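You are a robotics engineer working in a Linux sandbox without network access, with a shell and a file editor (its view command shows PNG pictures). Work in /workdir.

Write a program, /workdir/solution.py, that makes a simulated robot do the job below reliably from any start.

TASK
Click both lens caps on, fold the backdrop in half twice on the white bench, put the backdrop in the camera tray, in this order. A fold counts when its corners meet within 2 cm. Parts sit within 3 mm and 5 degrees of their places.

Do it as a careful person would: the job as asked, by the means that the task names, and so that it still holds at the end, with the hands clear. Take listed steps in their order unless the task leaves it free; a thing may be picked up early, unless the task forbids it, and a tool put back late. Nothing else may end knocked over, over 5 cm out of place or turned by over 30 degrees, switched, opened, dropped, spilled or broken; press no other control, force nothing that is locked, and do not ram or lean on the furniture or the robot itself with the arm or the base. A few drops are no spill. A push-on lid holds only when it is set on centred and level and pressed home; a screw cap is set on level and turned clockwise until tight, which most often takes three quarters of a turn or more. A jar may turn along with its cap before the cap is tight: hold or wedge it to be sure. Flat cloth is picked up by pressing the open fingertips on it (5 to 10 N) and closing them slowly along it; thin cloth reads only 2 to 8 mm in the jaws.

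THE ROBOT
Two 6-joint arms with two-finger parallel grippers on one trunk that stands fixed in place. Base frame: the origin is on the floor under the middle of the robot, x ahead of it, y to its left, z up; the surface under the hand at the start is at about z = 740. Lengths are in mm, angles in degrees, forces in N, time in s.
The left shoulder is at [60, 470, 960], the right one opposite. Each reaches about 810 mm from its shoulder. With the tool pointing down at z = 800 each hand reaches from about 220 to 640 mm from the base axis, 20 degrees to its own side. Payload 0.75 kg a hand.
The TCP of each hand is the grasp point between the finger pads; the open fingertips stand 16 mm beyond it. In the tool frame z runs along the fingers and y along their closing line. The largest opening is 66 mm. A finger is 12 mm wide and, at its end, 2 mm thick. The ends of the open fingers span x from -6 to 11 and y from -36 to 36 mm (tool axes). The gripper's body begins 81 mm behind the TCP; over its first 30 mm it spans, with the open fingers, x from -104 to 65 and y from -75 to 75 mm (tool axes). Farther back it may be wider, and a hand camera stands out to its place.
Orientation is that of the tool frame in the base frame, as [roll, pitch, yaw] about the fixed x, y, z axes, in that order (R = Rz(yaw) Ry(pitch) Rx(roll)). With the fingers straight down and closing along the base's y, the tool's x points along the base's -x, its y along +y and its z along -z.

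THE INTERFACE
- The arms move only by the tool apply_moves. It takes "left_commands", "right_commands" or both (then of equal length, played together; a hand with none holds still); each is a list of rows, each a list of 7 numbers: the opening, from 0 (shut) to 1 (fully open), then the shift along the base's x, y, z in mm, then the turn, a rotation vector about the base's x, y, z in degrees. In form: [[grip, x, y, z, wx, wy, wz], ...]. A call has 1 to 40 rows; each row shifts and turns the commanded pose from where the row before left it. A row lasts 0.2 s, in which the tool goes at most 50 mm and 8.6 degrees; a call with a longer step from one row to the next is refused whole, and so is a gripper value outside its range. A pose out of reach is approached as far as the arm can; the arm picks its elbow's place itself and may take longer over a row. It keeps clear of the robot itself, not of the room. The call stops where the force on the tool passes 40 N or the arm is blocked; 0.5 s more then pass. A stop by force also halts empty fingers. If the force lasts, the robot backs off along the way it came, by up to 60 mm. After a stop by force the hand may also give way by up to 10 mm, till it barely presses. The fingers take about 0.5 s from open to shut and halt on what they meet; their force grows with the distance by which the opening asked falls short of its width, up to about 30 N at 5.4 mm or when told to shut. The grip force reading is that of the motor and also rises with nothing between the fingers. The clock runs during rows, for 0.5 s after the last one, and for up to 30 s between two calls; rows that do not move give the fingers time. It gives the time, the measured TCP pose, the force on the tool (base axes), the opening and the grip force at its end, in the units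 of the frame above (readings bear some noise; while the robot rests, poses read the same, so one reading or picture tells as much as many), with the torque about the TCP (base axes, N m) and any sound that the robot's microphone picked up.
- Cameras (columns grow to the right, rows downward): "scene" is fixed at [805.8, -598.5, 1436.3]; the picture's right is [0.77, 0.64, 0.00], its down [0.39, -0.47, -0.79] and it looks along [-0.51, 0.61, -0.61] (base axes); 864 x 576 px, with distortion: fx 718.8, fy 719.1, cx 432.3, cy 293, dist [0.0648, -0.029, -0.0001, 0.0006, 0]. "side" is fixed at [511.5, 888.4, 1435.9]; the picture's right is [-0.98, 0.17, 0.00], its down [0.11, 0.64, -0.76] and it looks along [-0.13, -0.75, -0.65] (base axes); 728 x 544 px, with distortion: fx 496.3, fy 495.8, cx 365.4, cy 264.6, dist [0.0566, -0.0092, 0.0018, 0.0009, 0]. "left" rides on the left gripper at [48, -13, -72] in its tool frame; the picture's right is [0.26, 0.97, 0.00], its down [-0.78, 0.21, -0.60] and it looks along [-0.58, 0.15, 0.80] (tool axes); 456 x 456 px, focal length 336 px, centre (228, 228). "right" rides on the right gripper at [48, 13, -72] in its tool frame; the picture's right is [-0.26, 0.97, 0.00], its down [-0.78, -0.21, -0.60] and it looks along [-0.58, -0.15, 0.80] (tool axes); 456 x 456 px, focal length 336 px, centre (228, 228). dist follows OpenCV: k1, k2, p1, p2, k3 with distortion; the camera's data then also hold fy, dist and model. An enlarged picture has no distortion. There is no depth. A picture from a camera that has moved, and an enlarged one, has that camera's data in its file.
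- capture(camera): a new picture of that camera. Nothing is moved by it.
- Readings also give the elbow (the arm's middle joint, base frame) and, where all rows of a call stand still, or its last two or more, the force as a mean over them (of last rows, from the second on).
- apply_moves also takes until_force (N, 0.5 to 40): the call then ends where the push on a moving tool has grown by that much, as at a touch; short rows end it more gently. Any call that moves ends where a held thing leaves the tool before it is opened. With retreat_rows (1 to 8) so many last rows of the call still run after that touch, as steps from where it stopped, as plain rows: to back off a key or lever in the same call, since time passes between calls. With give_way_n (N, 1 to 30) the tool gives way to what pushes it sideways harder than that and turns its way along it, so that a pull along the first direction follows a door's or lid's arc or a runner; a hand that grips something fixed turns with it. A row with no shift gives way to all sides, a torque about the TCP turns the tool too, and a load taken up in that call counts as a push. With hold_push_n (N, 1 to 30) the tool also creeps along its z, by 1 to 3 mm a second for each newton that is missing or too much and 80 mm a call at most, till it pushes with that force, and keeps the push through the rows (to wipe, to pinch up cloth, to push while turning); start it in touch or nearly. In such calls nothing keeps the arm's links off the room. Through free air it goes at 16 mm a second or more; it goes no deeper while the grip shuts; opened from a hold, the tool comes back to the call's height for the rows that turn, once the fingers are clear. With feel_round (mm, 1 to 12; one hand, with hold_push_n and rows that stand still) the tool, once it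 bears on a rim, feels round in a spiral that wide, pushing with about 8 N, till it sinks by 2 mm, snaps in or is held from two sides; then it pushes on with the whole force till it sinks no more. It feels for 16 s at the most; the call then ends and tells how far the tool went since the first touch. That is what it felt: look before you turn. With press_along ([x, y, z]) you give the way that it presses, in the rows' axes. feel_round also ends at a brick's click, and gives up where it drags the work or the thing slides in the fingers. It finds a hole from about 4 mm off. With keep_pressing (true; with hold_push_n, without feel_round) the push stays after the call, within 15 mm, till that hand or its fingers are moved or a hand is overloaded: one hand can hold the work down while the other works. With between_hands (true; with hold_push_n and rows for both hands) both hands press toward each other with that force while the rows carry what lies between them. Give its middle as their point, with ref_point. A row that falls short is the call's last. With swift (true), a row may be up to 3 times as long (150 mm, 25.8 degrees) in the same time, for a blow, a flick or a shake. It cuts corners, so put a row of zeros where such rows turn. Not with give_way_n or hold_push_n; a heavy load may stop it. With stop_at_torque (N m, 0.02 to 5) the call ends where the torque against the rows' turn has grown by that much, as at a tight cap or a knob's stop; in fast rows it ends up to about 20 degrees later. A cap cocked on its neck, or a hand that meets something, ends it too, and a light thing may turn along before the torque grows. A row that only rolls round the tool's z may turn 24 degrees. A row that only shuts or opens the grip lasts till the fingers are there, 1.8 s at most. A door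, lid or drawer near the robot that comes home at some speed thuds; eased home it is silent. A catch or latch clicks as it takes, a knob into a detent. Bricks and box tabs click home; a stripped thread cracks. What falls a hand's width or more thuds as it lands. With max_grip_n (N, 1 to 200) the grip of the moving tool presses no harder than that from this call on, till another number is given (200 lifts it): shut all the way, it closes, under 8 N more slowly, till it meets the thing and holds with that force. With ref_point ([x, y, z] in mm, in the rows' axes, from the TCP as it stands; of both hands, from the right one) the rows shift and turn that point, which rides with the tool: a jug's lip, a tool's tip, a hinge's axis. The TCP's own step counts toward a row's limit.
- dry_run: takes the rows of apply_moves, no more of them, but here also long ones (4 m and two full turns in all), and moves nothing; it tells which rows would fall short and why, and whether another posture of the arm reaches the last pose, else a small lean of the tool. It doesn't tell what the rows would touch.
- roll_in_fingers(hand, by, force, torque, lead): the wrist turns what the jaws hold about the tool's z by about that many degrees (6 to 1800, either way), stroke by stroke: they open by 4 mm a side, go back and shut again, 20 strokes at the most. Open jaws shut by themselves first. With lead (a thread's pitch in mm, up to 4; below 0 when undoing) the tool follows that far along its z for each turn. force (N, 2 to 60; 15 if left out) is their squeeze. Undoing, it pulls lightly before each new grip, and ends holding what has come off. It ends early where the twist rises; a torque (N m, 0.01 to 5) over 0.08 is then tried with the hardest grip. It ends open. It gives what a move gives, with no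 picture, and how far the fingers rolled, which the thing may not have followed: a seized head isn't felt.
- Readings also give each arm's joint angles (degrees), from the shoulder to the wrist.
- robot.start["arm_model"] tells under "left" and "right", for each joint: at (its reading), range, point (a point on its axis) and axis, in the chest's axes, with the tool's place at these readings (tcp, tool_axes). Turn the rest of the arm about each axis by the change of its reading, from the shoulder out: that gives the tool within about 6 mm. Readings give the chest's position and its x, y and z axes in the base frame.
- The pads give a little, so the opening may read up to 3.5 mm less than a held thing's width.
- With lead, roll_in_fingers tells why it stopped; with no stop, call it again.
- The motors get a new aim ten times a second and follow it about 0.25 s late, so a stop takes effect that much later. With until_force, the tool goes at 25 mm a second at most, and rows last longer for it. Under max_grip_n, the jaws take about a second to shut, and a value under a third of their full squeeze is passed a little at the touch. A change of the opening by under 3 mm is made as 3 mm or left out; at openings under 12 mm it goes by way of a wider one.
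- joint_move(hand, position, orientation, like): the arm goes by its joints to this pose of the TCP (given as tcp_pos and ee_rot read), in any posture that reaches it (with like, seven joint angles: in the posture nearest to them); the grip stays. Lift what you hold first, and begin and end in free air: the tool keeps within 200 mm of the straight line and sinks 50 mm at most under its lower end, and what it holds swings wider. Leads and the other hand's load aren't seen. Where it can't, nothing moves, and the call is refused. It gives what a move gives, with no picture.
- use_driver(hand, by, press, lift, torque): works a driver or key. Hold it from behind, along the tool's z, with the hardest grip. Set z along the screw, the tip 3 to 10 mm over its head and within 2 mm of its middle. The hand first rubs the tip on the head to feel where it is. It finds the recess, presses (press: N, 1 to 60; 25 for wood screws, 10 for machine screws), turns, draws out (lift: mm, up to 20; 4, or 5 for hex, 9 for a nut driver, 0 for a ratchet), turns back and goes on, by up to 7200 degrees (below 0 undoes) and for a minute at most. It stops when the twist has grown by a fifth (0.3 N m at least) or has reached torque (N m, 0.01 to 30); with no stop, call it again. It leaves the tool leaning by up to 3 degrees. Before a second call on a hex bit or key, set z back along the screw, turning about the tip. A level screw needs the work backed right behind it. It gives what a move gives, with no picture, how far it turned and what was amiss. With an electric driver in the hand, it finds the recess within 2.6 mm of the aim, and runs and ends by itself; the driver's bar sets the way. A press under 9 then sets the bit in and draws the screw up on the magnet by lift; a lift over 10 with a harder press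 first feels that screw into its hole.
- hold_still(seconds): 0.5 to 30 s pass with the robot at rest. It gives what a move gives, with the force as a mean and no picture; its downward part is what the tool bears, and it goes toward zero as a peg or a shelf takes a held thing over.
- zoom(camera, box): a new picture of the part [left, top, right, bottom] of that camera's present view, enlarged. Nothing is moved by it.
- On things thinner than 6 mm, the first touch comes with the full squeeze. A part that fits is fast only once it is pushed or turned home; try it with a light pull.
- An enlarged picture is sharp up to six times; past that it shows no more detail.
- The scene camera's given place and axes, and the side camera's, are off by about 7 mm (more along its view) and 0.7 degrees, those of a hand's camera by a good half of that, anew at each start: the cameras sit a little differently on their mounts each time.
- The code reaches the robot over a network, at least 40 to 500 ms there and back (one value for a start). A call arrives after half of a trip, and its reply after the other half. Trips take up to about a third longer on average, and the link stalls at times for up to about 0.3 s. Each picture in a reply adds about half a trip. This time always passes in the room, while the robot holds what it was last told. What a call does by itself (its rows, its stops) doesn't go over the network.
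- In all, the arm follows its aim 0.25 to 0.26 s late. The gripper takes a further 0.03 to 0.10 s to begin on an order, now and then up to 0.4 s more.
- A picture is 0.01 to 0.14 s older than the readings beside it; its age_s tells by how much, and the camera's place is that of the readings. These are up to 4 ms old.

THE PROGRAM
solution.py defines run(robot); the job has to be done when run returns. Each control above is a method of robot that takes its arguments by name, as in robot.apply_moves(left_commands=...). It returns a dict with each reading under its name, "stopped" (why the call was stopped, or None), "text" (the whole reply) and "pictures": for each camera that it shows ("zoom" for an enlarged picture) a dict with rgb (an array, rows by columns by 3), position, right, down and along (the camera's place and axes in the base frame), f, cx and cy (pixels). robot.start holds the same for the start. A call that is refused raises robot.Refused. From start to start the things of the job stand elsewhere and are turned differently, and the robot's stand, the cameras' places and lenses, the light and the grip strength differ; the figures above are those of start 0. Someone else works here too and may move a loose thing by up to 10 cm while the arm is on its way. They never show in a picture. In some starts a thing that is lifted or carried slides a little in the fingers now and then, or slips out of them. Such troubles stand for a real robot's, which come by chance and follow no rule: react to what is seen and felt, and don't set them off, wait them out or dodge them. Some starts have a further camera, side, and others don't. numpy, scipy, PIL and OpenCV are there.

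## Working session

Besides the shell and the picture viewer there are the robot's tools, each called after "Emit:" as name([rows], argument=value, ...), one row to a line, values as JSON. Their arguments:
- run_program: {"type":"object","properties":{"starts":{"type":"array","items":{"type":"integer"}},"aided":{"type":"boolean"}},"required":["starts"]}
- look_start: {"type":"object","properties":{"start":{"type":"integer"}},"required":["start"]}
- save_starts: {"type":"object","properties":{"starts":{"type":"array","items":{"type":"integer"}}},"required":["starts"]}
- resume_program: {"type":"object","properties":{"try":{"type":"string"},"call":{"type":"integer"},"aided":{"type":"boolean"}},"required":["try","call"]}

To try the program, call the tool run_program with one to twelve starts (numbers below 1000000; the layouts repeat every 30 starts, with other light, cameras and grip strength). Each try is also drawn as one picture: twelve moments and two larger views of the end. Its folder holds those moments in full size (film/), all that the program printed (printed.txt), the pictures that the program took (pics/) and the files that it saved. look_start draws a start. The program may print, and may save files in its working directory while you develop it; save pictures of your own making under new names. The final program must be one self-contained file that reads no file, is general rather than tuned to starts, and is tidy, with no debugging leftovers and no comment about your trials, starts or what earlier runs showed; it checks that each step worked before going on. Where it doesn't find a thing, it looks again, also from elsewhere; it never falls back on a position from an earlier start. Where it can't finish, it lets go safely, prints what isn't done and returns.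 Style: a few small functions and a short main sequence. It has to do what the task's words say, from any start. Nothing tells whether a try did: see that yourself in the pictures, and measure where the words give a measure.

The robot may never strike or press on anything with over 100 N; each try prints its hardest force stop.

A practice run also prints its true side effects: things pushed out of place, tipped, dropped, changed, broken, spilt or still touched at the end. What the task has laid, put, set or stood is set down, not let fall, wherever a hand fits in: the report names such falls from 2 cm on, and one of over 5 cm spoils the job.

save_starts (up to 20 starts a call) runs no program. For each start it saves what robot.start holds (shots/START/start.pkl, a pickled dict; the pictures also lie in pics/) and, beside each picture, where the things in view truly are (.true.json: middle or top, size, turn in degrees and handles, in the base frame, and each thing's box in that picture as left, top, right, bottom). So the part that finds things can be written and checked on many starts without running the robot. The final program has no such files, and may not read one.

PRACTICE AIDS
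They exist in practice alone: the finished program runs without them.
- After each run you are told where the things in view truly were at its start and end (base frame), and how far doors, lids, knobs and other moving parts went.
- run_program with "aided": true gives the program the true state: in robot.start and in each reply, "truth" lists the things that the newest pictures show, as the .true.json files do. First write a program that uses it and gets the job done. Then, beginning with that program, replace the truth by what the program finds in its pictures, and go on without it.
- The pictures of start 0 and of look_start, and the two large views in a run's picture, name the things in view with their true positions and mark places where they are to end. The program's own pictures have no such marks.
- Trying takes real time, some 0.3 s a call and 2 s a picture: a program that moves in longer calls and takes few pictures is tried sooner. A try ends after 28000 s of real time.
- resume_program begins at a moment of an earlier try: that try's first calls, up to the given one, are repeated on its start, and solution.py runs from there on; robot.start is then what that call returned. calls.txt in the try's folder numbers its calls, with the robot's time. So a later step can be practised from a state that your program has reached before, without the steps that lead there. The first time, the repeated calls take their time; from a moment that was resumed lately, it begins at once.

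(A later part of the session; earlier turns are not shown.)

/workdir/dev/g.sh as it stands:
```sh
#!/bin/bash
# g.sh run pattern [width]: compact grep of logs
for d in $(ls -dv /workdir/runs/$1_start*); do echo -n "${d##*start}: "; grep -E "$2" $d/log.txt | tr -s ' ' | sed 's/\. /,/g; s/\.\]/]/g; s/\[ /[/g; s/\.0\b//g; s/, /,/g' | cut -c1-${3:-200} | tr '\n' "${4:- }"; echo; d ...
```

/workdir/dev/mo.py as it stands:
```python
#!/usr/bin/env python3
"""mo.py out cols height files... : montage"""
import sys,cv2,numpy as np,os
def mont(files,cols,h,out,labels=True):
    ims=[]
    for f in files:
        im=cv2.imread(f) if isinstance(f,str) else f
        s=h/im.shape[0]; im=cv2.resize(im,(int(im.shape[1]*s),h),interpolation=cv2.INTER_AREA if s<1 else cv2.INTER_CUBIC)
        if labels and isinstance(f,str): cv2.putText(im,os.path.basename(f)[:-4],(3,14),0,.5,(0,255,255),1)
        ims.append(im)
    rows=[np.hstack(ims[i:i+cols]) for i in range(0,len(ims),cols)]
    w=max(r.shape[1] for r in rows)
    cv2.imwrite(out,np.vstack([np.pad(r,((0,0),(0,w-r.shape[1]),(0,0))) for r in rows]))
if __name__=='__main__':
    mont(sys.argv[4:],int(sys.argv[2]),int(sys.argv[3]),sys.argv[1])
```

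Emit:
run_program(starts=[55,60,66,73,74,75,76,77,78,79,80,81], aided=true)

```text
start 55: the program ran to its end; ended at 258 s after 194 calls; force stops 0; side effects: none; picture: runs/049_start55/film.png
truly, at the start (base frame, mm): lens cap middle [425.0, -196.0, 747.0], turned -76.0 degrees; lens cap middle [329.0, -273.0, 747.0], turned -108.0 degrees; backdrop middle [495.0, 29.0, 751.0], its own corners [[350.0, 154.0, 741.0], [403.0, -125.0, 741.0], [639.0, -96.0, 741.0], [592.0, 188.0, 741.0]], 53% lying open; white bench top [595.0, 470.0, 740.0], turned -90.0 degrees; backdrop tray top [465.0, 405.0, 744.0], turned -90.0 degrees; camera tray middle [465.0, 405.0, 757.0], turned -90.0 degrees
truly, at the end (base frame, mm): lens cap middle [461.0, -290.0, 821.0], turned -47.0 degrees; lens cap middle [529.0, -290.0, 821.0], turned -107.0 degrees; backdrop middle [461.0, 394.0, 749.0], its own corners [[540.0, 307.0, 750.0], [543.0, 301.0, 746.0], [545.0, 299.0, 748.0], [544.0, 309.0, 749.0]], 26% lying open; white bench top [595.0, 470.0, 740.0], turned -90.0 degrees; backdrop tray top [465.0, 405.0, 744.0], turned -90.0 degrees; camera tray middle [465.0, 405.0, 757.0], turned -90.0 degrees; stack tube middle [525.0, 610.0, 790.0], turned -90.0 degrees; test slug middle [395.0, 640.0, 752.0], turned -90.0 degrees; test slug middle [375.0, 720.0, 752.0], turned -90.0 degrees; tube bridge middle [515.0, 710.0, 763.0], turned -95.0 degrees; filter bowl middle [575.0, -630.0, 790.0], turned -90.0 degrees

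start 60: the program ran to its end; ended at 257 s after 197 calls; force stops 0; side effects: none; picture: runs/049_start60/film.png
truly, at the start (base frame, mm): lens cap middle [328.0, -154.0, 747.0], turned -96.0 degrees; lens cap middle [311.0, -340.0, 747.0], turned -103.0 degrees; backdrop middle [495.0, 29.0, 751.0], its own corners [[350.0, 154.0, 741.0], [403.0, -125.0, 741.0], [639.0, -96.0, 741.0], [592.0, 188.0, 741.0]], 53% lying open; white bench top [595.0, 470.0, 740.0], turned -90.0 degrees; backdrop tray top [465.0, 405.0, 744.0], turned -90.0 degrees
truly, at the end (base frame, mm): lens cap middle [529.0, -290.0, 821.0], turned -97.0 degrees; lens cap middle [461.0, -290.0, 821.0], turned -102.0 degrees; backdrop middle [460.0, 400.0, 750.0], its own corners [[498.0, 293.0, 745.0], [549.0, 326.0, 745.0], [548.0, 307.0, 745.0], [556.0, 333.0, 747.0]], 27% lying open; white bench top [595.0, 470.0, 740.0], turned -90.0 degrees; backdrop tray top [465.0, 405.0, 744.0], turned -90.0 degrees; camera tray middle [465.0, 405.0, 757.0], turned -90.0 degrees; stack tube middle [525.0, 610.0, 790.0], turned -90.0 degrees; test slug middle [395.0, 640.0, 752.0], turned -90.0 degrees; test slug middle [375.0, 720.0, 752.0], turned -90.0 degrees; tube bridge middle [515.0, 710.0, 763.0], turned -95.0 degrees; filter bowl middle [575.0, -630.0, 790.0], turned -90.0 degrees

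start 66: the program ran to its end; ended at 287 s after 214 calls; force stops 0; side effects: none; picture: runs/049_start66/film.png
truly, at the start (base frame, mm): lens cap middle [403.0, -166.0, 747.0], turned -87.0 degrees; lens cap middle [341.0, -209.0, 747.0], turned -88.0 degrees; backdrop middle [495.0, 29.0, 751.0], its own corners [[350.0, 154.0, 741.0], [403.0, -125.0, 741.0], [639.0, -96.0, 741.0], [592.0, 188.0, 741.0]], 53% lying open; white bench top [595.0, 470.0, 740.0], turned -90.0 degrees; backdrop tray top [465.0, 405.0, 744.0], turned -90.0 degrees; camera tray middle [465.0, 405.0, 757.0], turned -90.0 degrees
truly, at the end (base frame, mm): lens cap middle [529.0, -290.0, 821.0], turned -76.0 degrees; lens cap middle [461.0, -290.0, 821.0], turned -88.0 degrees; backdrop middle [449.0, 402.0, 749.0], its own corners [[523.0, 302.0, 748.0], [526.0, 314.0, 745.0], [523.0, 309.0, 746.0], [529.0, 306.0, 747.0]], 26% lying open; white bench top [595.0, 470.0, 740.0], turned -90.0 degrees; backdrop tray top [465.0, 405.0, 744.0], turned -90.0 degrees; camera tray middle [465.0, 405.0, 757.0], turned -90.0 degrees; stack tube middle [525.0, 610.0, 790.0], turned -90.0 degrees; test slug middle [395.0, 640.0, 752.0], turned -90.0 degrees; test slug middle [375.0, 720.0, 752.0], turned -90.0 degrees; tube bridge middle [515.0, 710.0, 763.0], turned -95.0 degrees; filter bowl middle [575.0, -630.0, 790.0], turned -90.0 degrees

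start 73: the program ran to its end; ended at 260 s after 195 calls; force stops 0; side effects: none; picture: runs/049_start73/film.png
truly, at the start (base frame, mm): lens cap middle [357.0, -236.0, 747.0], turned -69.0 degrees; lens cap middle [336.0, -313.0, 747.0], turned -108.0 degrees; backdrop middle [495.0, 29.0, 751.0], its own corners [[350.0, 154.0, 741.0], [403.0, -125.0, 741.0], [639.0, -96.0, 741.0], [592.0, 188.0, 741.0]], 53% lying open; white bench top [595.0, 470.0, 740.0], turned -90.0 degrees; backdrop tray top [465.0, 405.0, 744.0], turned -90.0 degrees; camera tray middle [465.0, 405.0, 757.0], turned -90.0 degrees
truly, at the end (base frame, mm): lens cap middle [461.0, -290.0, 821.0], turned -89.0 degrees; lens cap middle [529.0, -290.0, 821.0], turned -108.0 degrees; backdrop middle [453.0, 397.0, 749.0], its own corners [[524.0, 301.0, 750.0], [526.0, 301.0, 745.0], [527.0, 299.0, 747.0], [527.0, 301.0, 749.0]], 26% lying open; white bench top [595.0, 470.0, 740.0], turned -90.0 degrees; backdrop tray top [465.0, 405.0, 744.0], turned -90.0 degrees; camera tray middle [465.0, 405.0, 757.0], turned -90.0 degrees; stack tube middle [525.0, 610.0, 790.0], turned -90.0 degrees; test slug middle [395.0, 640.0, 752.0], turned -90.0 degrees; test slug middle [375.0, 720.0, 752.0], turned -90.0 degrees; tube bridge middle [515.0, 710.0, 763.0], turned -95.0 degrees; filter bowl middle [575.0, -630.0, 790.0], turned -90.0 degrees

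start 74: the program ran to its end; ended at 388 s after 251 calls; force stops 0; side effects: none; picture: runs/049_start74/film.png
truly, at the start (base frame, mm): lens cap middle [351.0, -218.0, 747.0], turned -53.0 degrees; lens cap middle [399.0, -361.0, 747.0], turned -82.0 degrees; backdrop middle [495.0, 29.0, 751.0], its own corners [[350.0, 154.0, 741.0], [403.0, -125.0, 741.0], [639.0, -96.0, 741.0], [592.0, 188.0, 741.0]], 53% lying open; white bench top [595.0, 470.0, 740.0], turned -90.0 degrees; backdrop tray top [465.0, 405.0, 744.0], turned -90.0 degrees; camera tray middle [465.0, 405.0, 757.0], turned -90.0 degrees
truly, at the end (base frame, mm): lens cap middle [529.0, -290.0, 821.0], turned -53.0 degrees; lens cap middle [461.0, -290.0, 821.0], turned -78.0 degrees; backdrop middle [457.0, 393.0, 749.0], its own corners [[531.0, 300.0, 749.0], [537.0, 301.0, 746.0], [537.0, 297.0, 747.0], [536.0, 305.0, 749.0]], 27% lying open; white bench top [595.0, 470.0, 740.0], turned -90.0 degrees; backdrop tray top [465.0, 405.0, 744.0], turned -90.0 degrees; camera tray middle [465.0, 405.0, 757.0], turned -90.0 degrees; stack tube middle [525.0, 610.0, 790.0], turned -90.0 degrees; test slug middle [395.0, 640.0, 752.0], turned -90.0 degrees; test slug middle [375.0, 720.0, 752.0], turned -90.0 degrees; tube bridge middle [515.0, 710.0, 763.0], turned -95.0 degrees; filter bowl middle [575.0, -630.0, 790.0], turned -90.0 degrees

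start 75: the program ran to its end; ended at 146 s after 108 calls; force stops 0; side effects: none; picture: runs/049_start75/film.png
truly, at the start (base frame, mm): lens cap middle [468.0, -151.0, 747.0], turned -68.0 degrees; lens cap middle [386.0, -282.0, 747.0], turned -95.0 degrees; backdrop middle [495.0, 29.0, 751.0], its own corners [[350.0, 154.0, 741.0], [403.0, -125.0, 741.0], [639.0, -96.0, 741.0], [592.0, 188.0, 741.0]], 53% lying open; white bench top [595.0, 470.0, 740.0], turned -90.0 degrees; backdrop tray top [465.0, 405.0, 744.0], turned -90.0 degrees; camera tray middle [465.0, 405.0, 757.0], turned -90.0 degrees
truly, at the end (base frame, mm): lens cap middle [468.0, -151.0, 747.0], turned -68.0 degrees; lens cap middle [461.0, -290.0, 821.0], turned -98.0 degrees; backdrop middle [495.0, 29.0, 751.0], its own corners [[350.0, 154.0, 741.0], [403.0, -125.0, 741.0], [639.0, -96.0, 741.0], [592.0, 188.0, 741.0]], 53% lying open; white bench top [595.0, 470.0, 740.0], turned -90.0 degrees; backdrop tray top [465.0, 405.0, 744.0], turned -90.0 degrees; filter bowl middle [575.0, -630.0, 790.0], turned -90.0 degrees; camera tray middle [465.0, 405.0, 757.0], turned -90.0 degrees; baffle nut middle [555.0, -720.0, 748.0], turned -90.0 degrees

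start 76: the program ran to its end; ended at 321 s after 195 calls; force stops 0; side effects: none; picture: runs/049_start76/film.png
truly, at the start (base frame, mm): lens cap middle [360.0, -212.0, 747.0], turned -50.0 degrees; lens cap middle [454.0, -191.0, 747.0], turned -67.0 degrees; backdrop middle [495.0, 29.0, 751.0], its own corners [[350.0, 154.0, 741.0], [403.0, -125.0, 741.0], [639.0, -96.0, 741.0], [592.0, 188.0, 741.0]], 53% lying open; white bench top [595.0, 470.0, 740.0], turned -90.0 degrees; backdrop tray top [465.0, 405.0, 744.0], turned -90.0 degrees; camera tray middle [465.0, 405.0, 757.0], turned -90.0 degrees
truly, at the end (base frame, mm): lens cap middle [529.0, -290.0, 821.0], turned -50.0 degrees; lens cap middle [461.0, -290.0, 821.0], turned -16.0 degrees; backdrop middle [455.0, 393.0, 749.0], its own corners [[542.0, 310.0, 749.0], [536.0, 303.0, 746.0], [536.0, 299.0, 748.0], [545.0, 313.0, 749.0]], 27% lying open; white bench top [595.0, 470.0, 740.0], turned -90.0 degrees; backdrop tray top [464.0, 405.0, 744.0], turned -90.0 degrees; camera tray middle [464.0, 405.0, 757.0], turned -90.0 degrees; stack tube middle [525.0, 610.0, 790.0], turned -90.0 degrees; test slug middle [395.0, 640.0, 752.0], turned -90.0 degrees; test slug middle [375.0, 720.0, 752.0], turned -90.0 degrees; tube bridge middle [515.0, 710.0, 763.0], turned -95.0 degrees; filter bowl middle [575.0, -630.0, 790.0], turned -90.0 degrees

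start 77: the program ran to its end; ended at 277 s after 200 calls; force stops 0; side effects: none; picture: runs/049_start77/film.png
truly, at the start (base frame, mm): lens cap middle [319.0, -245.0, 747.0], turned -89.0 degrees; lens cap middle [333.0, -362.0, 747.0], turned -90.0 degrees; backdrop middle [495.0, 29.0, 751.0], its own corners [[350.0, 154.0, 741.0], [403.0, -125.0, 741.0], [639.0, -96.0, 741.0], [592.0, 188.0, 741.0]], 53% lying open; white bench top [595.0, 470.0, 740.0], turned -90.0 degrees; backdrop tray top [465.0, 405.0, 744.0], turned -90.0 degrees; camera tray middle [465.0, 405.0, 757.0], turned -90.0 degrees
truly, at the end (base frame, mm): lens cap middle [529.0, -290.0, 821.0], turned -74.0 degrees; lens cap middle [461.0, -290.0, 821.0], turned -89.0 degrees; backdrop middle [447.0, 403.0, 750.0], its own corners [[532.0, 314.0, 747.0], [500.0, 296.0, 747.0], [500.0, 293.0, 749.0], [532.0, 315.0, 745.0]], 29% lying open; white bench top [595.0, 470.0, 740.0], turned -90.0 degrees; backdrop tray top [465.0, 405.0, 744.0], turned -90.0 degrees; camera tray middle [465.0, 405.0, 757.0], turned -90.0 degrees; stack tube middle [525.0, 610.0, 790.0], turned -90.0 degrees; test slug middle [395.0, 640.0, 752.0], turned -90.0 degrees; tube bridge middle [515.0, 710.0, 763.0], turned -95.0 degrees; test slug middle [375.0, 720.0, 752.0], turned -90.0 degrees; filter bowl middle [575.0, -630.0, 790.0], turned -90.0 degrees

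start 78: the program ran to its end; ended at 244 s after 201 calls; force stops 0; side effects: none; picture: runs/049_start78/film.png
truly, at the start (base frame, mm): lens cap middle [309.0, -250.0, 747.0], turned -61.0 degrees; lens cap middle [469.0, -375.0, 747.0], turned -87.0 degrees; backdrop middle [495.0, 29.0, 751.0], its own corners [[350.0, 154.0, 741.0], [403.0, -125.0, 741.0], [639.0, -96.0, 741.0], [592.0, 188.0, 741.0]], 53% lying open; white bench top [595.0, 470.0, 740.0], turned -90.0 degrees; backdrop tray top [465.0, 405.0, 744.0], turned -90.0 degrees; camera tray middle [465.0, 405.0, 757.0], turned -90.0 degrees
truly, at the end (base frame, mm): lens cap middle [529.0, -290.0, 821.0], turned -60.0 degrees; lens cap middle [461.0, -290.0, 821.0], turned -146.0 degrees; backdrop middle [477.0, 380.0, 750.0], its own corners [[538.0, 280.0, 760.0], [548.0, 279.0, 753.0], [530.0, 279.0, 770.0], [544.0, 289.0, 750.0]], 26% lying open; white bench top [595.0, 470.0, 740.0], turned -90.0 degrees; backdrop tray top [465.0, 405.0, 744.0], turned -90.0 degrees; camera tray middle [465.0, 405.0, 757.0], turned -90.0 degrees; stack tube middle [525.0, 610.0, 790.0], turned -90.0 degrees; test slug middle [395.0, 640.0, 752.0], turned -90.0 degrees; tube bridge middle [515.0, 710.0, 763.0], turned -95.0 degrees; test slug middle [375.0, 720.0, 752.0], turned -90.0 degrees; filter bowl middle [575.0, -630.0, 790.0], turned -90.0 degrees

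start 79: the program ran to its end; ended at 283 s after 241 calls; force stops 0; side effects: none; picture: runs/049_start79/film.png
truly, at the start (base frame, mm): lens cap middle [465.0, -185.0, 747.0], turned -74.0 degrees; lens cap middle [373.0, -308.0, 747.0], turned -118.0 degrees; backdrop middle [495.0, 29.0, 751.0], its own corners [[350.0, 154.0, 741.0], [403.0, -125.0, 741.0], [639.0, -96.0, 741.0], [592.0, 188.0, 741.0]], 53% lying open; white bench top [595.0, 470.0, 740.0], turned -90.0 degrees; backdrop tray top [465.0, 405.0, 744.0], turned -90.0 degrees; camera tray middle [465.0, 405.0, 757.0], turned -90.0 degrees
truly, at the end (base frame, mm): lens cap middle [529.0, -290.0, 821.0], turned -25.0 degrees; lens cap middle [461.0, -290.0, 821.0], turned -119.0 degrees; backdrop middle [457.0, 397.0, 749.0], its own corners [[532.0, 302.0, 749.0], [535.0, 303.0, 746.0], [533.0, 297.0, 747.0], [538.0, 307.0, 749.0]], 27% lying open; white bench top [595.0, 470.0, 740.0], turned -90.0 degrees; backdrop tray top [465.0, 405.0, 744.0], turned -90.0 degrees; camera tray middle [465.0, 405.0, 757.0], turned -90.0 degrees; stack tube middle [525.0, 610.0, 790.0], turned -90.0 degrees; test slug middle [395.0, 640.0, 752.0], turned -90.0 degrees; test slug middle [375.0, 720.0, 752.0], turned -90.0 degrees; tube bridge middle [515.0, 710.0, 763.0], turned -95.0 degrees; filter bowl middle [575.0, -630.0, 790.0], turned -90.0 degrees

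start 80: the program ran to its end; ended at 228 s after 195 calls; force stops 0; side effects: none; picture: runs/049_start80/film.png
truly, at the start (base frame, mm): lens cap middle [294.0, -271.0, 747.0], turned -56.0 degrees; lens cap middle [353.0, -358.0, 747.0], turned -69.0 degrees; backdrop middle [495.0, 29.0, 751.0], its own corners [[350.0, 154.0, 741.0], [403.0, -125.0, 741.0], [639.0, -96.0, 741.0], [592.0, 188.0, 741.0]], 53% lying open; white bench top [595.0, 470.0, 740.0], turned -90.0 degrees; backdrop tray top [465.0, 405.0, 744.0], turned -90.0 degrees
truly, at the end (base frame, mm): lens cap middle [529.0, -290.0, 821.0], turned -56.0 degrees; lens cap middle [461.0, -290.0, 821.0], turned -69.0 degrees; backdrop middle [457.0, 393.0, 749.0], its own corners [[538.0, 306.0, 749.0], [541.0, 302.0, 746.0], [541.0, 300.0, 748.0], [540.0, 311.0, 749.0]], 27% lying open; white bench top [595.0, 470.0, 740.0], turned -90.0 degrees; backdrop tray top [465.0, 405.0, 744.0], turned -90.0 degrees; camera tray middle [465.0, 405.0, 757.0], turned -90.0 degrees; stack tube middle [525.0, 610.0, 790.0], turned -90.0 degrees; test slug middle [395.0, 640.0, 752.0], turned -90.0 degrees; test slug middle [375.0, 720.0, 752.0], turned -90.0 degrees; tube bridge middle [515.0, 710.0, 763.0], turned -95.0 degrees; filter bowl middle [575.0, -630.0, 790.0], turned -90.0 degrees

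start 81: the program ran to its end; ended at 231 s after 195 calls; force stops 0; side effects: none; picture: runs/049_start81/film.png
truly, at the start (base frame, mm): lens cap middle [489.0, -148.0, 747.0], turned -97.0 degrees; lens cap middle [358.0, -327.0, 747.0], turned -76.0 degrees; backdrop middle [495.0, 29.0, 751.0], its own corners [[350.0, 154.0, 741.0], [403.0, -125.0, 741.0], [639.0, -96.0, 741.0], [592.0, 188.0, 741.0]], 53% lying open; white bench top [595.0, 470.0, 740.0], turned -90.0 degrees; backdrop tray top [465.0, 405.0, 744.0], turned -90.0 degrees; camera tray middle [465.0, 405.0, 757.0], turned -90.0 degrees
truly, at the end (base frame, mm): lens cap middle [529.0, -290.0, 821.0], turned -36.0 degrees; lens cap middle [461.0, -290.0, 821.0], turned -76.0 degrees; backdrop middle [457.0, 395.0, 749.0], its own corners [[539.0, 311.0, 749.0], [540.0, 303.0, 746.0], [540.0, 301.0, 747.0], [544.0, 313.0, 748.0]], 28% lying open; white bench top [595.0, 470.0, 740.0], turned -90.0 degrees; backdrop tray top [465.0, 405.0, 744.0], turned -90.0 degrees; camera tray middle [465.0, 405.0, 757.0], turned -90.0 degrees; stack tube middle [525.0, 610.0, 790.0], turned -90.0 degrees; test slug middle [395.0, 640.0, 752.0], turned -90.0 degrees; test slug middle [375.0, 720.0, 752.0], turned -90.0 degrees; tube bridge middle [515.0, 710.0, 763.0], turned -95.0 degrees; filter bowl middle [575.0, -630.0, 790.0], turned -90.0 degrees
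```

```bash
cd /workdir; dev/g.sh 049 '^REP (folded|scooped|end)|TROUBLE|^W ' 52| sed 's/REP //g'; dev/g.sh 049 '^(SLIDE|PICK F|PRESS F|TROUBLE|LOW)|pop|force on|left the' 14; dev/g.sh 049 '^PAIR' 40 | tr '\n' ' '; for d in $(ls -dv runs/049_*); do echo -n "${d##*start}: "; grep -o ' U-\?[0-9]*$' $d/log.txt | tr -d '\n'; echo; done
```

```text
55: folded 12 [[-4,-5],[-1,2],[1,-2],[4,4]] at [565, scooped 12 [[-3,-4],[-1,3],[1,-3],[5,5]] at [564 W 8.8 aside 2 end 10 [[-4,7],[-1,1],[1,-1],[0,9]] at [545,299, 
60: folded 90 [[-58,-45],[0,8],[0,-8],[6,19]] at [57 scooped 90 [[-58,-44],[0,8],[0,-8],[6,19]] at [5 W 7.1 aside -1 end 70 [[-50,-24],[0,10],[0,-10],[8,16]] at [548 
66: folded 23 [[-6,-17],[2,5],[-2,-5],[5,-3]] at [55 scooped 24 [[-7,-17],[2,5],[-2,-5],[5,-4]] at [5 W 2.9 aside 1 end 13 [[-2,-10],[2,2],[-2,-2],[4,-6]] at [523,3 
73: folded 11 [[-5,-7],[-1,3],[1,-3],[2,0]] at [551, scooped 12 [[-5,-7],[-1,3],[1,-3],[3,0]] at [551 W 7.1 aside -3 end 5 [[-2,1],[0,1],[0,-1],[0,1]] at [527,299,74 
74: folded 11 [[-3,-7],[0,3],[0,-3],[4,1]] at [556,- scooped 11 [[-3,-7],[0,3],[0,-3],[4,1]] at [556, W 7.6 aside 0 end 8 [[-6,1],[0,2],[0,-2],[-1,6]] at [537,297,7 
75: TROUBLE capping the lenses a lens cap would not clic 
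76: folded 13 [[4,-4],[0,3],[0,-3],[11,5]] at [556,- scooped 14 [[4,-3],[0,3],[0,-3],[10,6]] at [556, W 8.4 aside -1 end 17 [[6,9],[0,2],[0,-2],[9,12]] at [536,299,7 
77: folded 38 [[29,10],[0,3],[0,-3],[32,16]] at [529 scooped 38 [[29,10],[0,3],[0,-3],[33,16]] at [52 W 3.8 aside -3 end 39 [[32,20],[0,2],[0,-2],[32,20]] at [500,29 TROUBLE putting the backdrop in the tray the folds s 
78: folded 29 [[-4,-17],[11,7],[-11,-7],[5,-1]] at [ scooped 29 [[-6,-17],[12,6],[-12,-6],[5,-3]] at  W 8.5 aside -3 end 26 [[-1,1],[9,0],[-9,0],[5,10]] at [530,279, TROUBLE putting the backdrop in the tray the backdro 
79: folded 10 [[1,-5],[1,4],[-1,-4],[6,4]] at [553,- scooped 10 [[1,-5],[1,4],[-1,-4],[6,3]] at [553, W 7.5 aside 0 end 11 [[-2,2],[1,3],[-1,-3],[4,7]] at [533,297, 
80: folded 13 [[-4,-5],[0,4],[0,-4],[2,7]] at [552,- scooped 13 [[-5,-5],[0,3],[0,-3],[1,7]] at [553, W 9 aside -4 end 11 [[-3,5],[0,1],[0,-1],[-1,10]] at [541,300 
81: folded 11 [[-2,-4],[0,3],[0,-3],[5,5]] at [551,- scooped 12 [[-2,-4],[0,3],[0,-3],[5,6]] at [551, W 7.7 aside 0 end 13 [[-1,9],[0,1],[0,-1],[4,11]] at [540,301, 
55: SLIDE True SLIDE True LOW [2,0] [[7, 
60: SLIDE True SLIDE True LOW [4,-1] [[4 
66: SLIDE False SLIDE True PICK False 65. SLIDE True LOW [1,0] [[4, 
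73: SLIDE True SLIDE True LOW [1,-1] [[- 
74: PICK False 66. SLIDE False SLIDE False SLIDE False SLIDE False PRESS False SLIDE True SLIDE True LOW [2,1] [[3, 
75: SLIDE False SLIDE False SLIDE True PICK False 65. PICK False 65. PICK False 65. PICK False 65. TROUBLE cappin 
76: SLIDE True SLIDE True LOW [-0,-3] [[ 
77: SLIDE True SLIDE True EVENT call 112 LOW [-0,-4] [[ TROUBLE puttin 
78: SLIDE True SLIDE True LOW [2,7] [[-1 TROUBLE puttin 
79: SLIDE False SLIDE False SLIDE False SLIDE False PRESS False SLIDE True SLIDE True LOW [-0,-3] [[ 
80: SLIDE True SLIDE True LOW [-1,-5] [[ 
81: SLIDE True SLIDE True LOW [2,-4] [[1 
55: PAIR [-1,6] [-1,3]  60: PAIR [-14,17] [-1,12]  66: PAIR [-2,6] [2,6]  73: PAIR [-7,8] [0,6]  74: PAIR [-7,10] [0,6]  75:  76: PAIR [1,6] [0,6]  77: PAIR [-1,6] [0,6]  78: PAIR [-1,17] [22,17]  79: PAIR [-6,8] [1,6]  80: PAIR [-1,8] [1,6]  81: PAIR [-2,8] [0,6]  55:  U7 U6 U6 U6 U8 U6 U8 U8
60:  U-4 U-3 U-3 U-4 U-8 U2 U-4 U-4
66:  U-10 U-10 U-10 U-12 U0 U-7 U-7 U-8
73:  U0 U0 U0 U0 U0 U0 U1 U1
74:  U1 U2 U2 U2 U2 U1 U4 U4
75: 
76:  U8 U8 U8 U8 U10 U8 U10 U10
77:  U19 U18 U18 U20 U21 U12 U20 U20
78:  U3 U2 U4 U8 U13 U3 U5 U6
79:  U2 U2 U2 U2 U4 U3 U4 U4
80:  U6 U6 U6 U6 U8 U6 U8 U8
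81:  U8 U8 U8 U8 U10 U8 U10 U10
```

```bash
cd /workdir && grep -E '^(LENSES|PL|TOP|PICK|CAPS|SLIDE|PRESS|TROUBLE)' runs/049_start75/log.txt | cut -c1-170 | sed -n '1p;13,50p'
```

```text
LENSES right [[466.2, -284.1, 826.6], [534.5, -283.9, 826.7]]
PL 48 68.3 [ 462.6 -286.1  859.8] tilt [0.4 0.6] lag [-3.6 -1.9  1. ] F [5.7 4.3 2.3] w 39.7 [[456.0, -292.0, 864.0, 5]]
TOP [array([ 461. , -286.8,  870.6])]
PL 51 71.0 [ 467.  -286.   851.2] tilt [ 0.3 -0.1] lag [-4.6 -4.3  4.5] F [-4.9 -1.9  2.6] w 39.7 [[460.0, -292.0, 855.0, 4]]
PL 52 72.3 [ 468.3 -284.3  840. ] tilt [-0.1  0. ] lag [-4.1 -5.2  4.8] F [-4.6 -2.5  3.1] w 39.7 [[461.0, -290.0, 844.0, 4]]
PL 53 73.7 [ 470.9 -282.5  834.5] tilt [ 0.1 -0.5] lag [-1.3 -4.3  6.7] F [1.6 0.9 3. ] w 39.7 [[464.0, -289.0, 838.0, 3]]
SLIDE False
PL 54 75.3 [ 458.  -288.8  862. ] tilt [-0.2  2.2] lag [ -7.2  -5.3 -14.6] F [-2.5  0.6 -5.6] w 39.7 [[451.0, -295.0, 866.0, 6]]
PL 55 76.8 [ 463.4 -286.8  860.9] tilt [0.5 0.6] lag [-2.8 -2.6  2.1] F [6.1 2.9 2.6] w 39.7 [[457.0, -293.0, 865.0, 5]]
TOP [array([ 461.8, -287.1,  871.5])]
PL 58 79.6 [ 467.5 -286.1  851.3] tilt [ 0.4 -0.1] lag [-3.3 -4.9  5.4] F [-2.1 -1.7  2.2] w 39.7 [[460.0, -292.0, 855.0, 4]]
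PL 59 81.0 [ 469.2 -283.1  841. ] tilt [ 0.  -0.4] lag [-2.  -4.   6.6] F [ 0.9 -0.8  3. ] w 39.7 [[462.0, -289.0, 845.0, 4]]
PL 60 82.3 [ 468.8 -283.4  833.6] tilt [-0.1 -0.1] lag [-1.1 -3.5  7.2] F [3.  1.3 4.8] w 39.7 [[462.0, -289.0, 837.0, 4]]
PL 61 83.7 [ 468.1 -283.6  822.3] tilt [-0.1 -0.2] lag [-1.1 -3.1  7.5] F [3.4 0.3 4.8] w 39.7 [[461.0, -290.0, 826.0, 4]]
SLIDE True
PL 62 86.4 [ 468.7 -283.9  816.8] tilt [-0.2 -0.6] lag [0. 0. 0.] F [-3.2 -1.9  1.6] w 39.4 [[461.0, -290.0, 821.0, 1]] the right tool went since the first touch: [-0.2, 
PRESS True
PICK False 65.4
CAPS [[468.0, -151.0, 747.0, 0], [461.0, -290.0, 821.0, 0]] t 100.0
PICK False 65.4
CAPS [[468.0, -151.0, 747.0, 0], [461.0, -290.0, 821.0, 0]] t 111.9
PICK False 65.7
CAPS [[468.0, -151.0, 747.0, 0], [461.0, -290.0, 821.0, 0]] t 123.8
PICK False 65.7
CAPS [[468.0, -151.0, 747.0, 0], [461.0, -290.0, 821.0, 0]] t 136.0
TROUBLE capping the lenses a lens cap would not click on
```

```bash
cd /workdir && tail -48 runs/049_start75/calls.txt | awk '{printf "%s:%s ", $1,substr($4,1,4)} END{print ""}'; ls runs/049_start75/pics | grep png | tail -22 | tr '\n' ' '; cd runs/049_start75/pics; python3 /workdir/dev/mo.py /workdir/m.png 5 260 $(ls *zoom.png | tail -11 | head -10)
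```

```text
61:appl 62:appl 63:appl 64:appl 65:zoom 66:zoom 67:appl 68:zoom 69:zoom 70:appl 71:zoom 72:appl 73:zoom 74:appl 75:appl 76:appl 77:zoom 78:zoom 79:appl 80:zoom 81:appl 82:zoom 83:appl 84:appl 85:appl 86:zoom 87:zoom 88:appl 89:zoom 90:appl 91:zoom 92:appl 93:appl 94:appl 95:zoom 96:zoom 97:appl 98:zoom 99:appl 100:zoom 101:appl 102:appl 103:zoom 104:zoom 105:appl 106:appl 107:appl 108:appl 
068_zoom.png 069_zoom.png 079_zoom.png 080_zoom.png 083_zoom.png 084_zoom.png 086_zoom.png 089_zoom.png 094_zoom.png 095_zoom.png 097_zoom.png 100_zoom.png 104_zoom.png 105_zoom.png 108_zoom.png 110_zoom.png 115_zoom.png 116_zoom.png 118_zoom.png 121_zoom.png 124_zoom.png 125_zoom.png 
```

View /workdir/m.png

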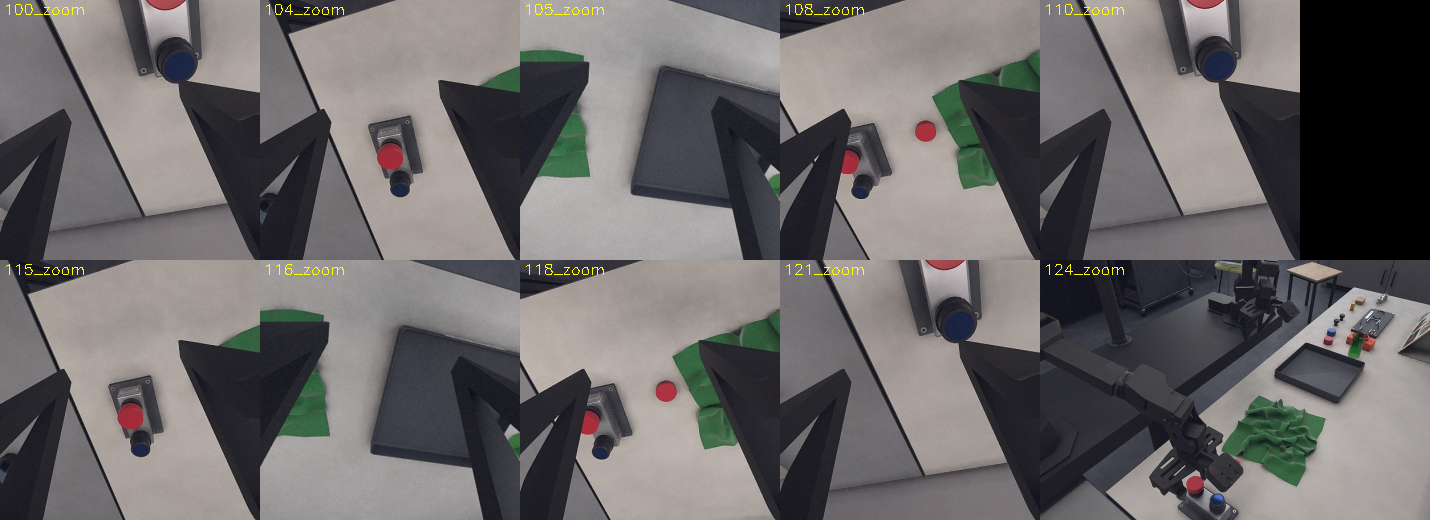

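```bash
cd /workdir && for s in 60 77 78 73 74 66; do echo "== $s"; sed -n '/CHECK capped/,/CHECK page/p' runs/049_start$s/log.txt | grep -E '^(FOUR|PAIR|EVENT|LOW|OVER|REP (pre|str))|shut|touch' | tr -s ' ' | cut -c1-150 | tail -n +4 | sed 's/\. /,/g' | head -$([ $s = 60 -o $s = 77 -o $s = 78 ] && echo 24 || echo 8); done
```

```text
== 60
FOUR [392,281,400,331.] [[6, -2], [0, -2], [1, -4], [4, -5]]
 121.1 touch l p[599.6 191,741.9] lag[-5.1 1.5 1.3] F[-14.5 6.6 5.7] w0.0
 121.1 touch r p[ 361.5 -133.7 741.9] lag[ 1.5 0.8 11.1] F[-3.8 -4.4 10.7] w0.0
FOUR [381,328,396,324.] [[6, -2], [0, -1], [0, -4], [3, -5]]
 137.1 touch l p[467.3 198.9 741.3] lag[-2,3.7 7.2] F[-1.2 2,11.2] w48.3
 137.1 touch r p[ 462.7 -148.4 742.3] lag[ 5,1.4 15.3] F[-1.5 -0.8 13.5] w48.2
 140.1 shut l p[468.1 198.3 741.2] lag[-1.2 3.1 7,] F[-0.6 0.2 10.1] w2.3
 140.1 shut r p[ 462.7 -146.8 742.2] lag[ 4.9 3,15.2] F[-2.5 -2.5 13,] w2.4
PAIR [-14,17.] [-1,12.]
LOW [ 4,-1.] [[4.0, 15.0, 0.0], [4.0, 2.0, 0.0]]
OVER [31,48.] [[-31, 8], [34, 53], [1, 15]] hand [-114,35,24.]
REP prestroke 79 [[-32, 0], [1, 8], [-1, -8], [33, 45]] at [553, -167, 741]
 180.6 touch r p[541,-85.6 745.6] lag[-0.3 3.8 12,] F[-8.8 -7.7 10.4] w0.0
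REP stroked 69 [[-44, -11], [0, 8], [0, -8], [10, 33]] at [578, -164, 741]
OVER [12,40.] [[-44, -3], [10, 40], [1, 15]] hand [-134,32,23.]
EVENT call 147 t 190.1 None left hand out of reach, approached as far as the arm can: row 1 (row 1: joint 2 at its end (1 is at the shoulder); short b
OVER [ 8,28.] [[-57, -37], [7, 29], [1, 15]] hand [-135,-2,29.]
EVENT call 150 t 191.6 None left hand out of reach, approached as far as the arm can: row 1 (row 1: joint 2 at its end (1 is at the shoulder); short b
EVENT call 151 t 192.5 None left hand out of reach, approached as far as the arm can: row 1 (row 1: joint 2 at its end (1 is at the shoulder); short b
OVER [ 8,28.] [[-57, -37], [7, 29], [1, 15]] hand [-135,-2,29.]
EVENT call 154 t 194.0 None left hand out of reach, approached as far as the arm can: row 1 (row 1: joint 2 at its end (1 is at the shoulder); short b
EVENT call 155 t 194.9 None left hand out of reach, approached as far as the arm can: row 1 (row 1: joint 2 at its end (1 is at the shoulder); short b
OVER [ 2,-4.] [[-57, -39], [6, 27], [1, 15]] hand [-136,-4,29.]
== 77
FOUR [393,274,401,334.] [[-7, 0], [-4, 1], [-6, 3], [-7, 3]]
 124.0 touch l p[603,197.9 742.5] lag[-1.8 3.9 4,] F[ 4.2 -2.7 4.3] w0.0
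 124.0 touch r p[ 371.8 -131.9 743,] lag[-0.2 0.5 12.7] F[-7.4 -7.4 12.4] w0.0
FOUR [391,330,398,329.] [[-7, 0], [-6, -1], [-6, 3], [-7, 2]]
 141.2 touch l p[457.3 196.6 741.5] lag[-2.2 2.4 8.1] F[-3.5 1.1 9.3] w47.8
 141.2 touch r p[ 460.2 -156.1 743.1] lag[ 1,0.3 16.4] F[-8.2 -7.6 15.3] w48.2
EVENT call 112 t 148.8 stopped in row 5 (right hand): the held thing left the tool; the commanded pose is now the measured one stopped in row 5 (right
 150.3 shut l p[458.7 196.1 741.4] lag[ 0.2 -0.1 0,] F[ 5.3 -4.3 3.5] w2.4
 150.3 shut r p[ 463.4 -153.9 743.6] lag[0.1 0,0.2] F[2.3 1.2 0.7] w2.4
PAIR [-1,6.] [0,6.]
LOW [-0,-4.] [[5.0, -3.0, 1.0], [5.0, -9.0, 3.0]]
OVER [43,35.] [[38, 37], [45, 45], [0, 6]] hand [-105,38,15.]
REP prestroke 64 [[38, 33], [0, 3], [0, -3], [45, 42]] at [559, -178, 745]
 192.7 touch r p[ 553.1 -106.8 747.1] lag[ 4.6 3.9 15.5] F[-13.3 -9.2 11.1] w0.0
REP stroked 55 [[41, 27], [-1, 3], [1, -3], [42, 33]] at [559, -180, 743]
OVER [43,28.] [[40, 30], [41, 36], [-2, 6]] hand [-104,40,16.]
OVER [18,5.] [[39, 21], [41, 27], [-1, 6]] hand [-130,34,22.]
OVER [18,4.] [[39, 21], [41, 27], [-1, 6]] hand [-130,34,22.]
OVER [11,3.] [[29, 13], [32, 19], [0, 6]] hand [-139,32,21.]
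== 78
FOUR [392,274,402,334.] [[3, 0], [3, 1], [3, 1], [4, 1]]
 109.7 touch l p[601.8 192.3 744.9] lag[-4,0.9 5.7] F[-13.3 6.6 7.8] w0.0
 109.7 touch r p[ 371.7 -134.7 743.3] lag[ 2.1 0.7 13.9] F[-3.7 -2,12,] w0.0
FOUR [388,329,399,328.] [[2, 1], [2, 0], [3, 1], [0, 3]]
 124.5 touch l p[459.9 199.9 742.9] lag[ 0.9 1.4 14.3] F[-9.6 6.6 15.8] w47.7
 124.5 touch r p[ 460.9 -155.1 743.8] lag[ 4.4 -0.3 17,] F[-4.5 -4.7 14.8] w48.1
 132.4 shut l p[462.4 197.8 743,] lag[ 3.2 -0.6 14.4] F[-2.2 1.9 14.6] w6.7
 132.4 shut r p[ 462.7 -152.6 743.9] lag[ 6,2,17.1] F[ 1,0.9 14.4] w2.2
PAIR [-1,17.] [22,17.]
LOW [2,7.] [[-1.0, -1.0, 3.0], [-23.0, -16.0, -1.0]]
OVER [36,22.] [[57, 47], [61, 67], [20, 17]] hand [-109,30,21.]
REP prestroke 90 [[46, 39], [10, 9], [-10, -9], [50, 58]] at [529, -187, 741]
 171.0 touch r p[ 544.6 -107.7 748.1] lag[ 3.9 -2.8 13.2] F[-11.2 -8,11.1] w0.0
REP stroked 80 [[43, 33], [10, 9], [-10, -9], [46, 49]] at [533, -187, 741]
OVER [56,41.] [[52, 41], [55, 58], [19, 18]] hand [-91,54,20.]
OVER [17,8.] [[25, 15], [31, 30], [20, 16]] hand [-130,43,18.]
OVER [17,8.] [[25, 15], [31, 30], [20, 16]] hand [-130,43,18.]
OVER [9,8.] [[14, 4], [21, 20], [21, 16]] hand [-139,38,21.]
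== 73
FOUR [391,258,402,333.] [[5, 0], [6, 1], [13, -1], [5, 1]]
 120.3 touch l p[604.1 188.2 743.3] lag[-2.3 1,3.9] F[-7.1 3.5 6,] w0.0
 120.3 touch r p[ 381.5 -133.6 741.2] lag[ 0.8 -0.9 13,] F[-5,-5.5 8.7] w0.0
FOUR [387,328,399,328.] [[5, -1], [7, 1], [6, 1], [5, 2]]
 136.9 touch l p[459.1 197.3 741.8] lag[ 0.7 -1.9 13.6] F[ 1.1 -0.7 13.8] w47.9
 136.9 touch r p[ 459.6 -154.9 741.6] lag[ 3,-0.5 16.6] F[-7,-5.3 11.2] w47.4
 144.8 shut l p[459.7 196.5 741.6] lag[ 1.2 -2.8 13.4] F[-4.8 3.5 14.2] w6.5
 144.8 shut r p[ 461.5 -152.5 741.3] lag[ 4.7 1.8 16.3] F[-2.3 -2.7 11.8] w2.4
== 74
FOUR [393,272,403,335.] [[6, -1], [2, 1], [4, -4], [8, -2]]
 228.8 touch l p[602.1 193.7 744.5] lag[-1.4 2,9.1] F[-5.3 3.5 6.1] w0.0
 228.8 touch r p[ 366.5 -133.1 743.1] lag[ 0.1 -2.2 12.3] F[-7.4 -7.3 11.8] w0.0
FOUR [390,332,401,330.] [[7, -1], [2, 0], [4, -4], [7, -1]]
 249.0 touch l p[459.8 198.3 742.6] lag[ 0.1 -1.9 17.5] F[-4.1 0.5 14.4] w48.2
 249.0 touch r p[ 464.1 -155.9 743.7] lag[ 3.2 -1.6 16.7] F[-6.2 -5.7 13.3] w47.9
 257.1 shut l p[461.3 198,742.7] lag[ 1.5 -2.2 17.6] F[-6.3 4.7 14.2] w7.2
 257.1 shut r p[ 465.6 -154.2 743.7] lag[ 4.5 0.1 16.7] F[-5.3 -5,12.2] w2.3
== 66
FOUR [394,265,402,333.] [[3, -1], [0, 0], [0, -1], [2, 0]]
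 144.7 touch l p[604.3 195.8 742.7] lag[-4.7 2.3 1.5] F[-11.2 5.8 6.7] w0.0
 144.7 touch r p[ 373.2 -134.4 742.3] lag[ 2.5 -1.9 12.1] F[-6.7 -6.9 9.9] w0.0
FOUR [388,330,399,327.] [[3, -1], [0, 1], [0, 0], [2, 0]]
 161.7 touch l p[461.8 193.1 741.3] lag[-1.5 -2.6 8.4] F[ 2.3 -3.2 15.2] w48.1
 161.7 touch r p[ 457.9 -158.2 742.7] lag[ 4,-1.2 13.4] F[-7.6 -6.7 12,] w47.9
 169.1 shut l p[461.8 192.8 741.3] lag[-1.4 -2.9 8.3] F[-4.8 2.3 11.3] w2.4
 169.1 shut r p[ 459.5 -156.4 742.9] lag[ 5.4 0.6 13.6] F[-2.5 -2.7 13.4] w7.2
```

```bash
cd /workdir && ls runs/049_start60/film | tr '\n' ' '; python3 dev/mo.py m.png 6 240 $(for s in 60 77 78; do ls runs/049_start$s/p0[2-5]_*.png runs/049_start$s/p0[7]_*.png runs/049_start$s/p*_folded.png; done)
```

```text
00_0s.png 01_24s.png 02_43s.png 03_60s.png 04_79s.png 05_96s.png 06_108s.png 07_131s.png 08_157s.png 09_186s.png 10_219s.png 11_257s.png 
```

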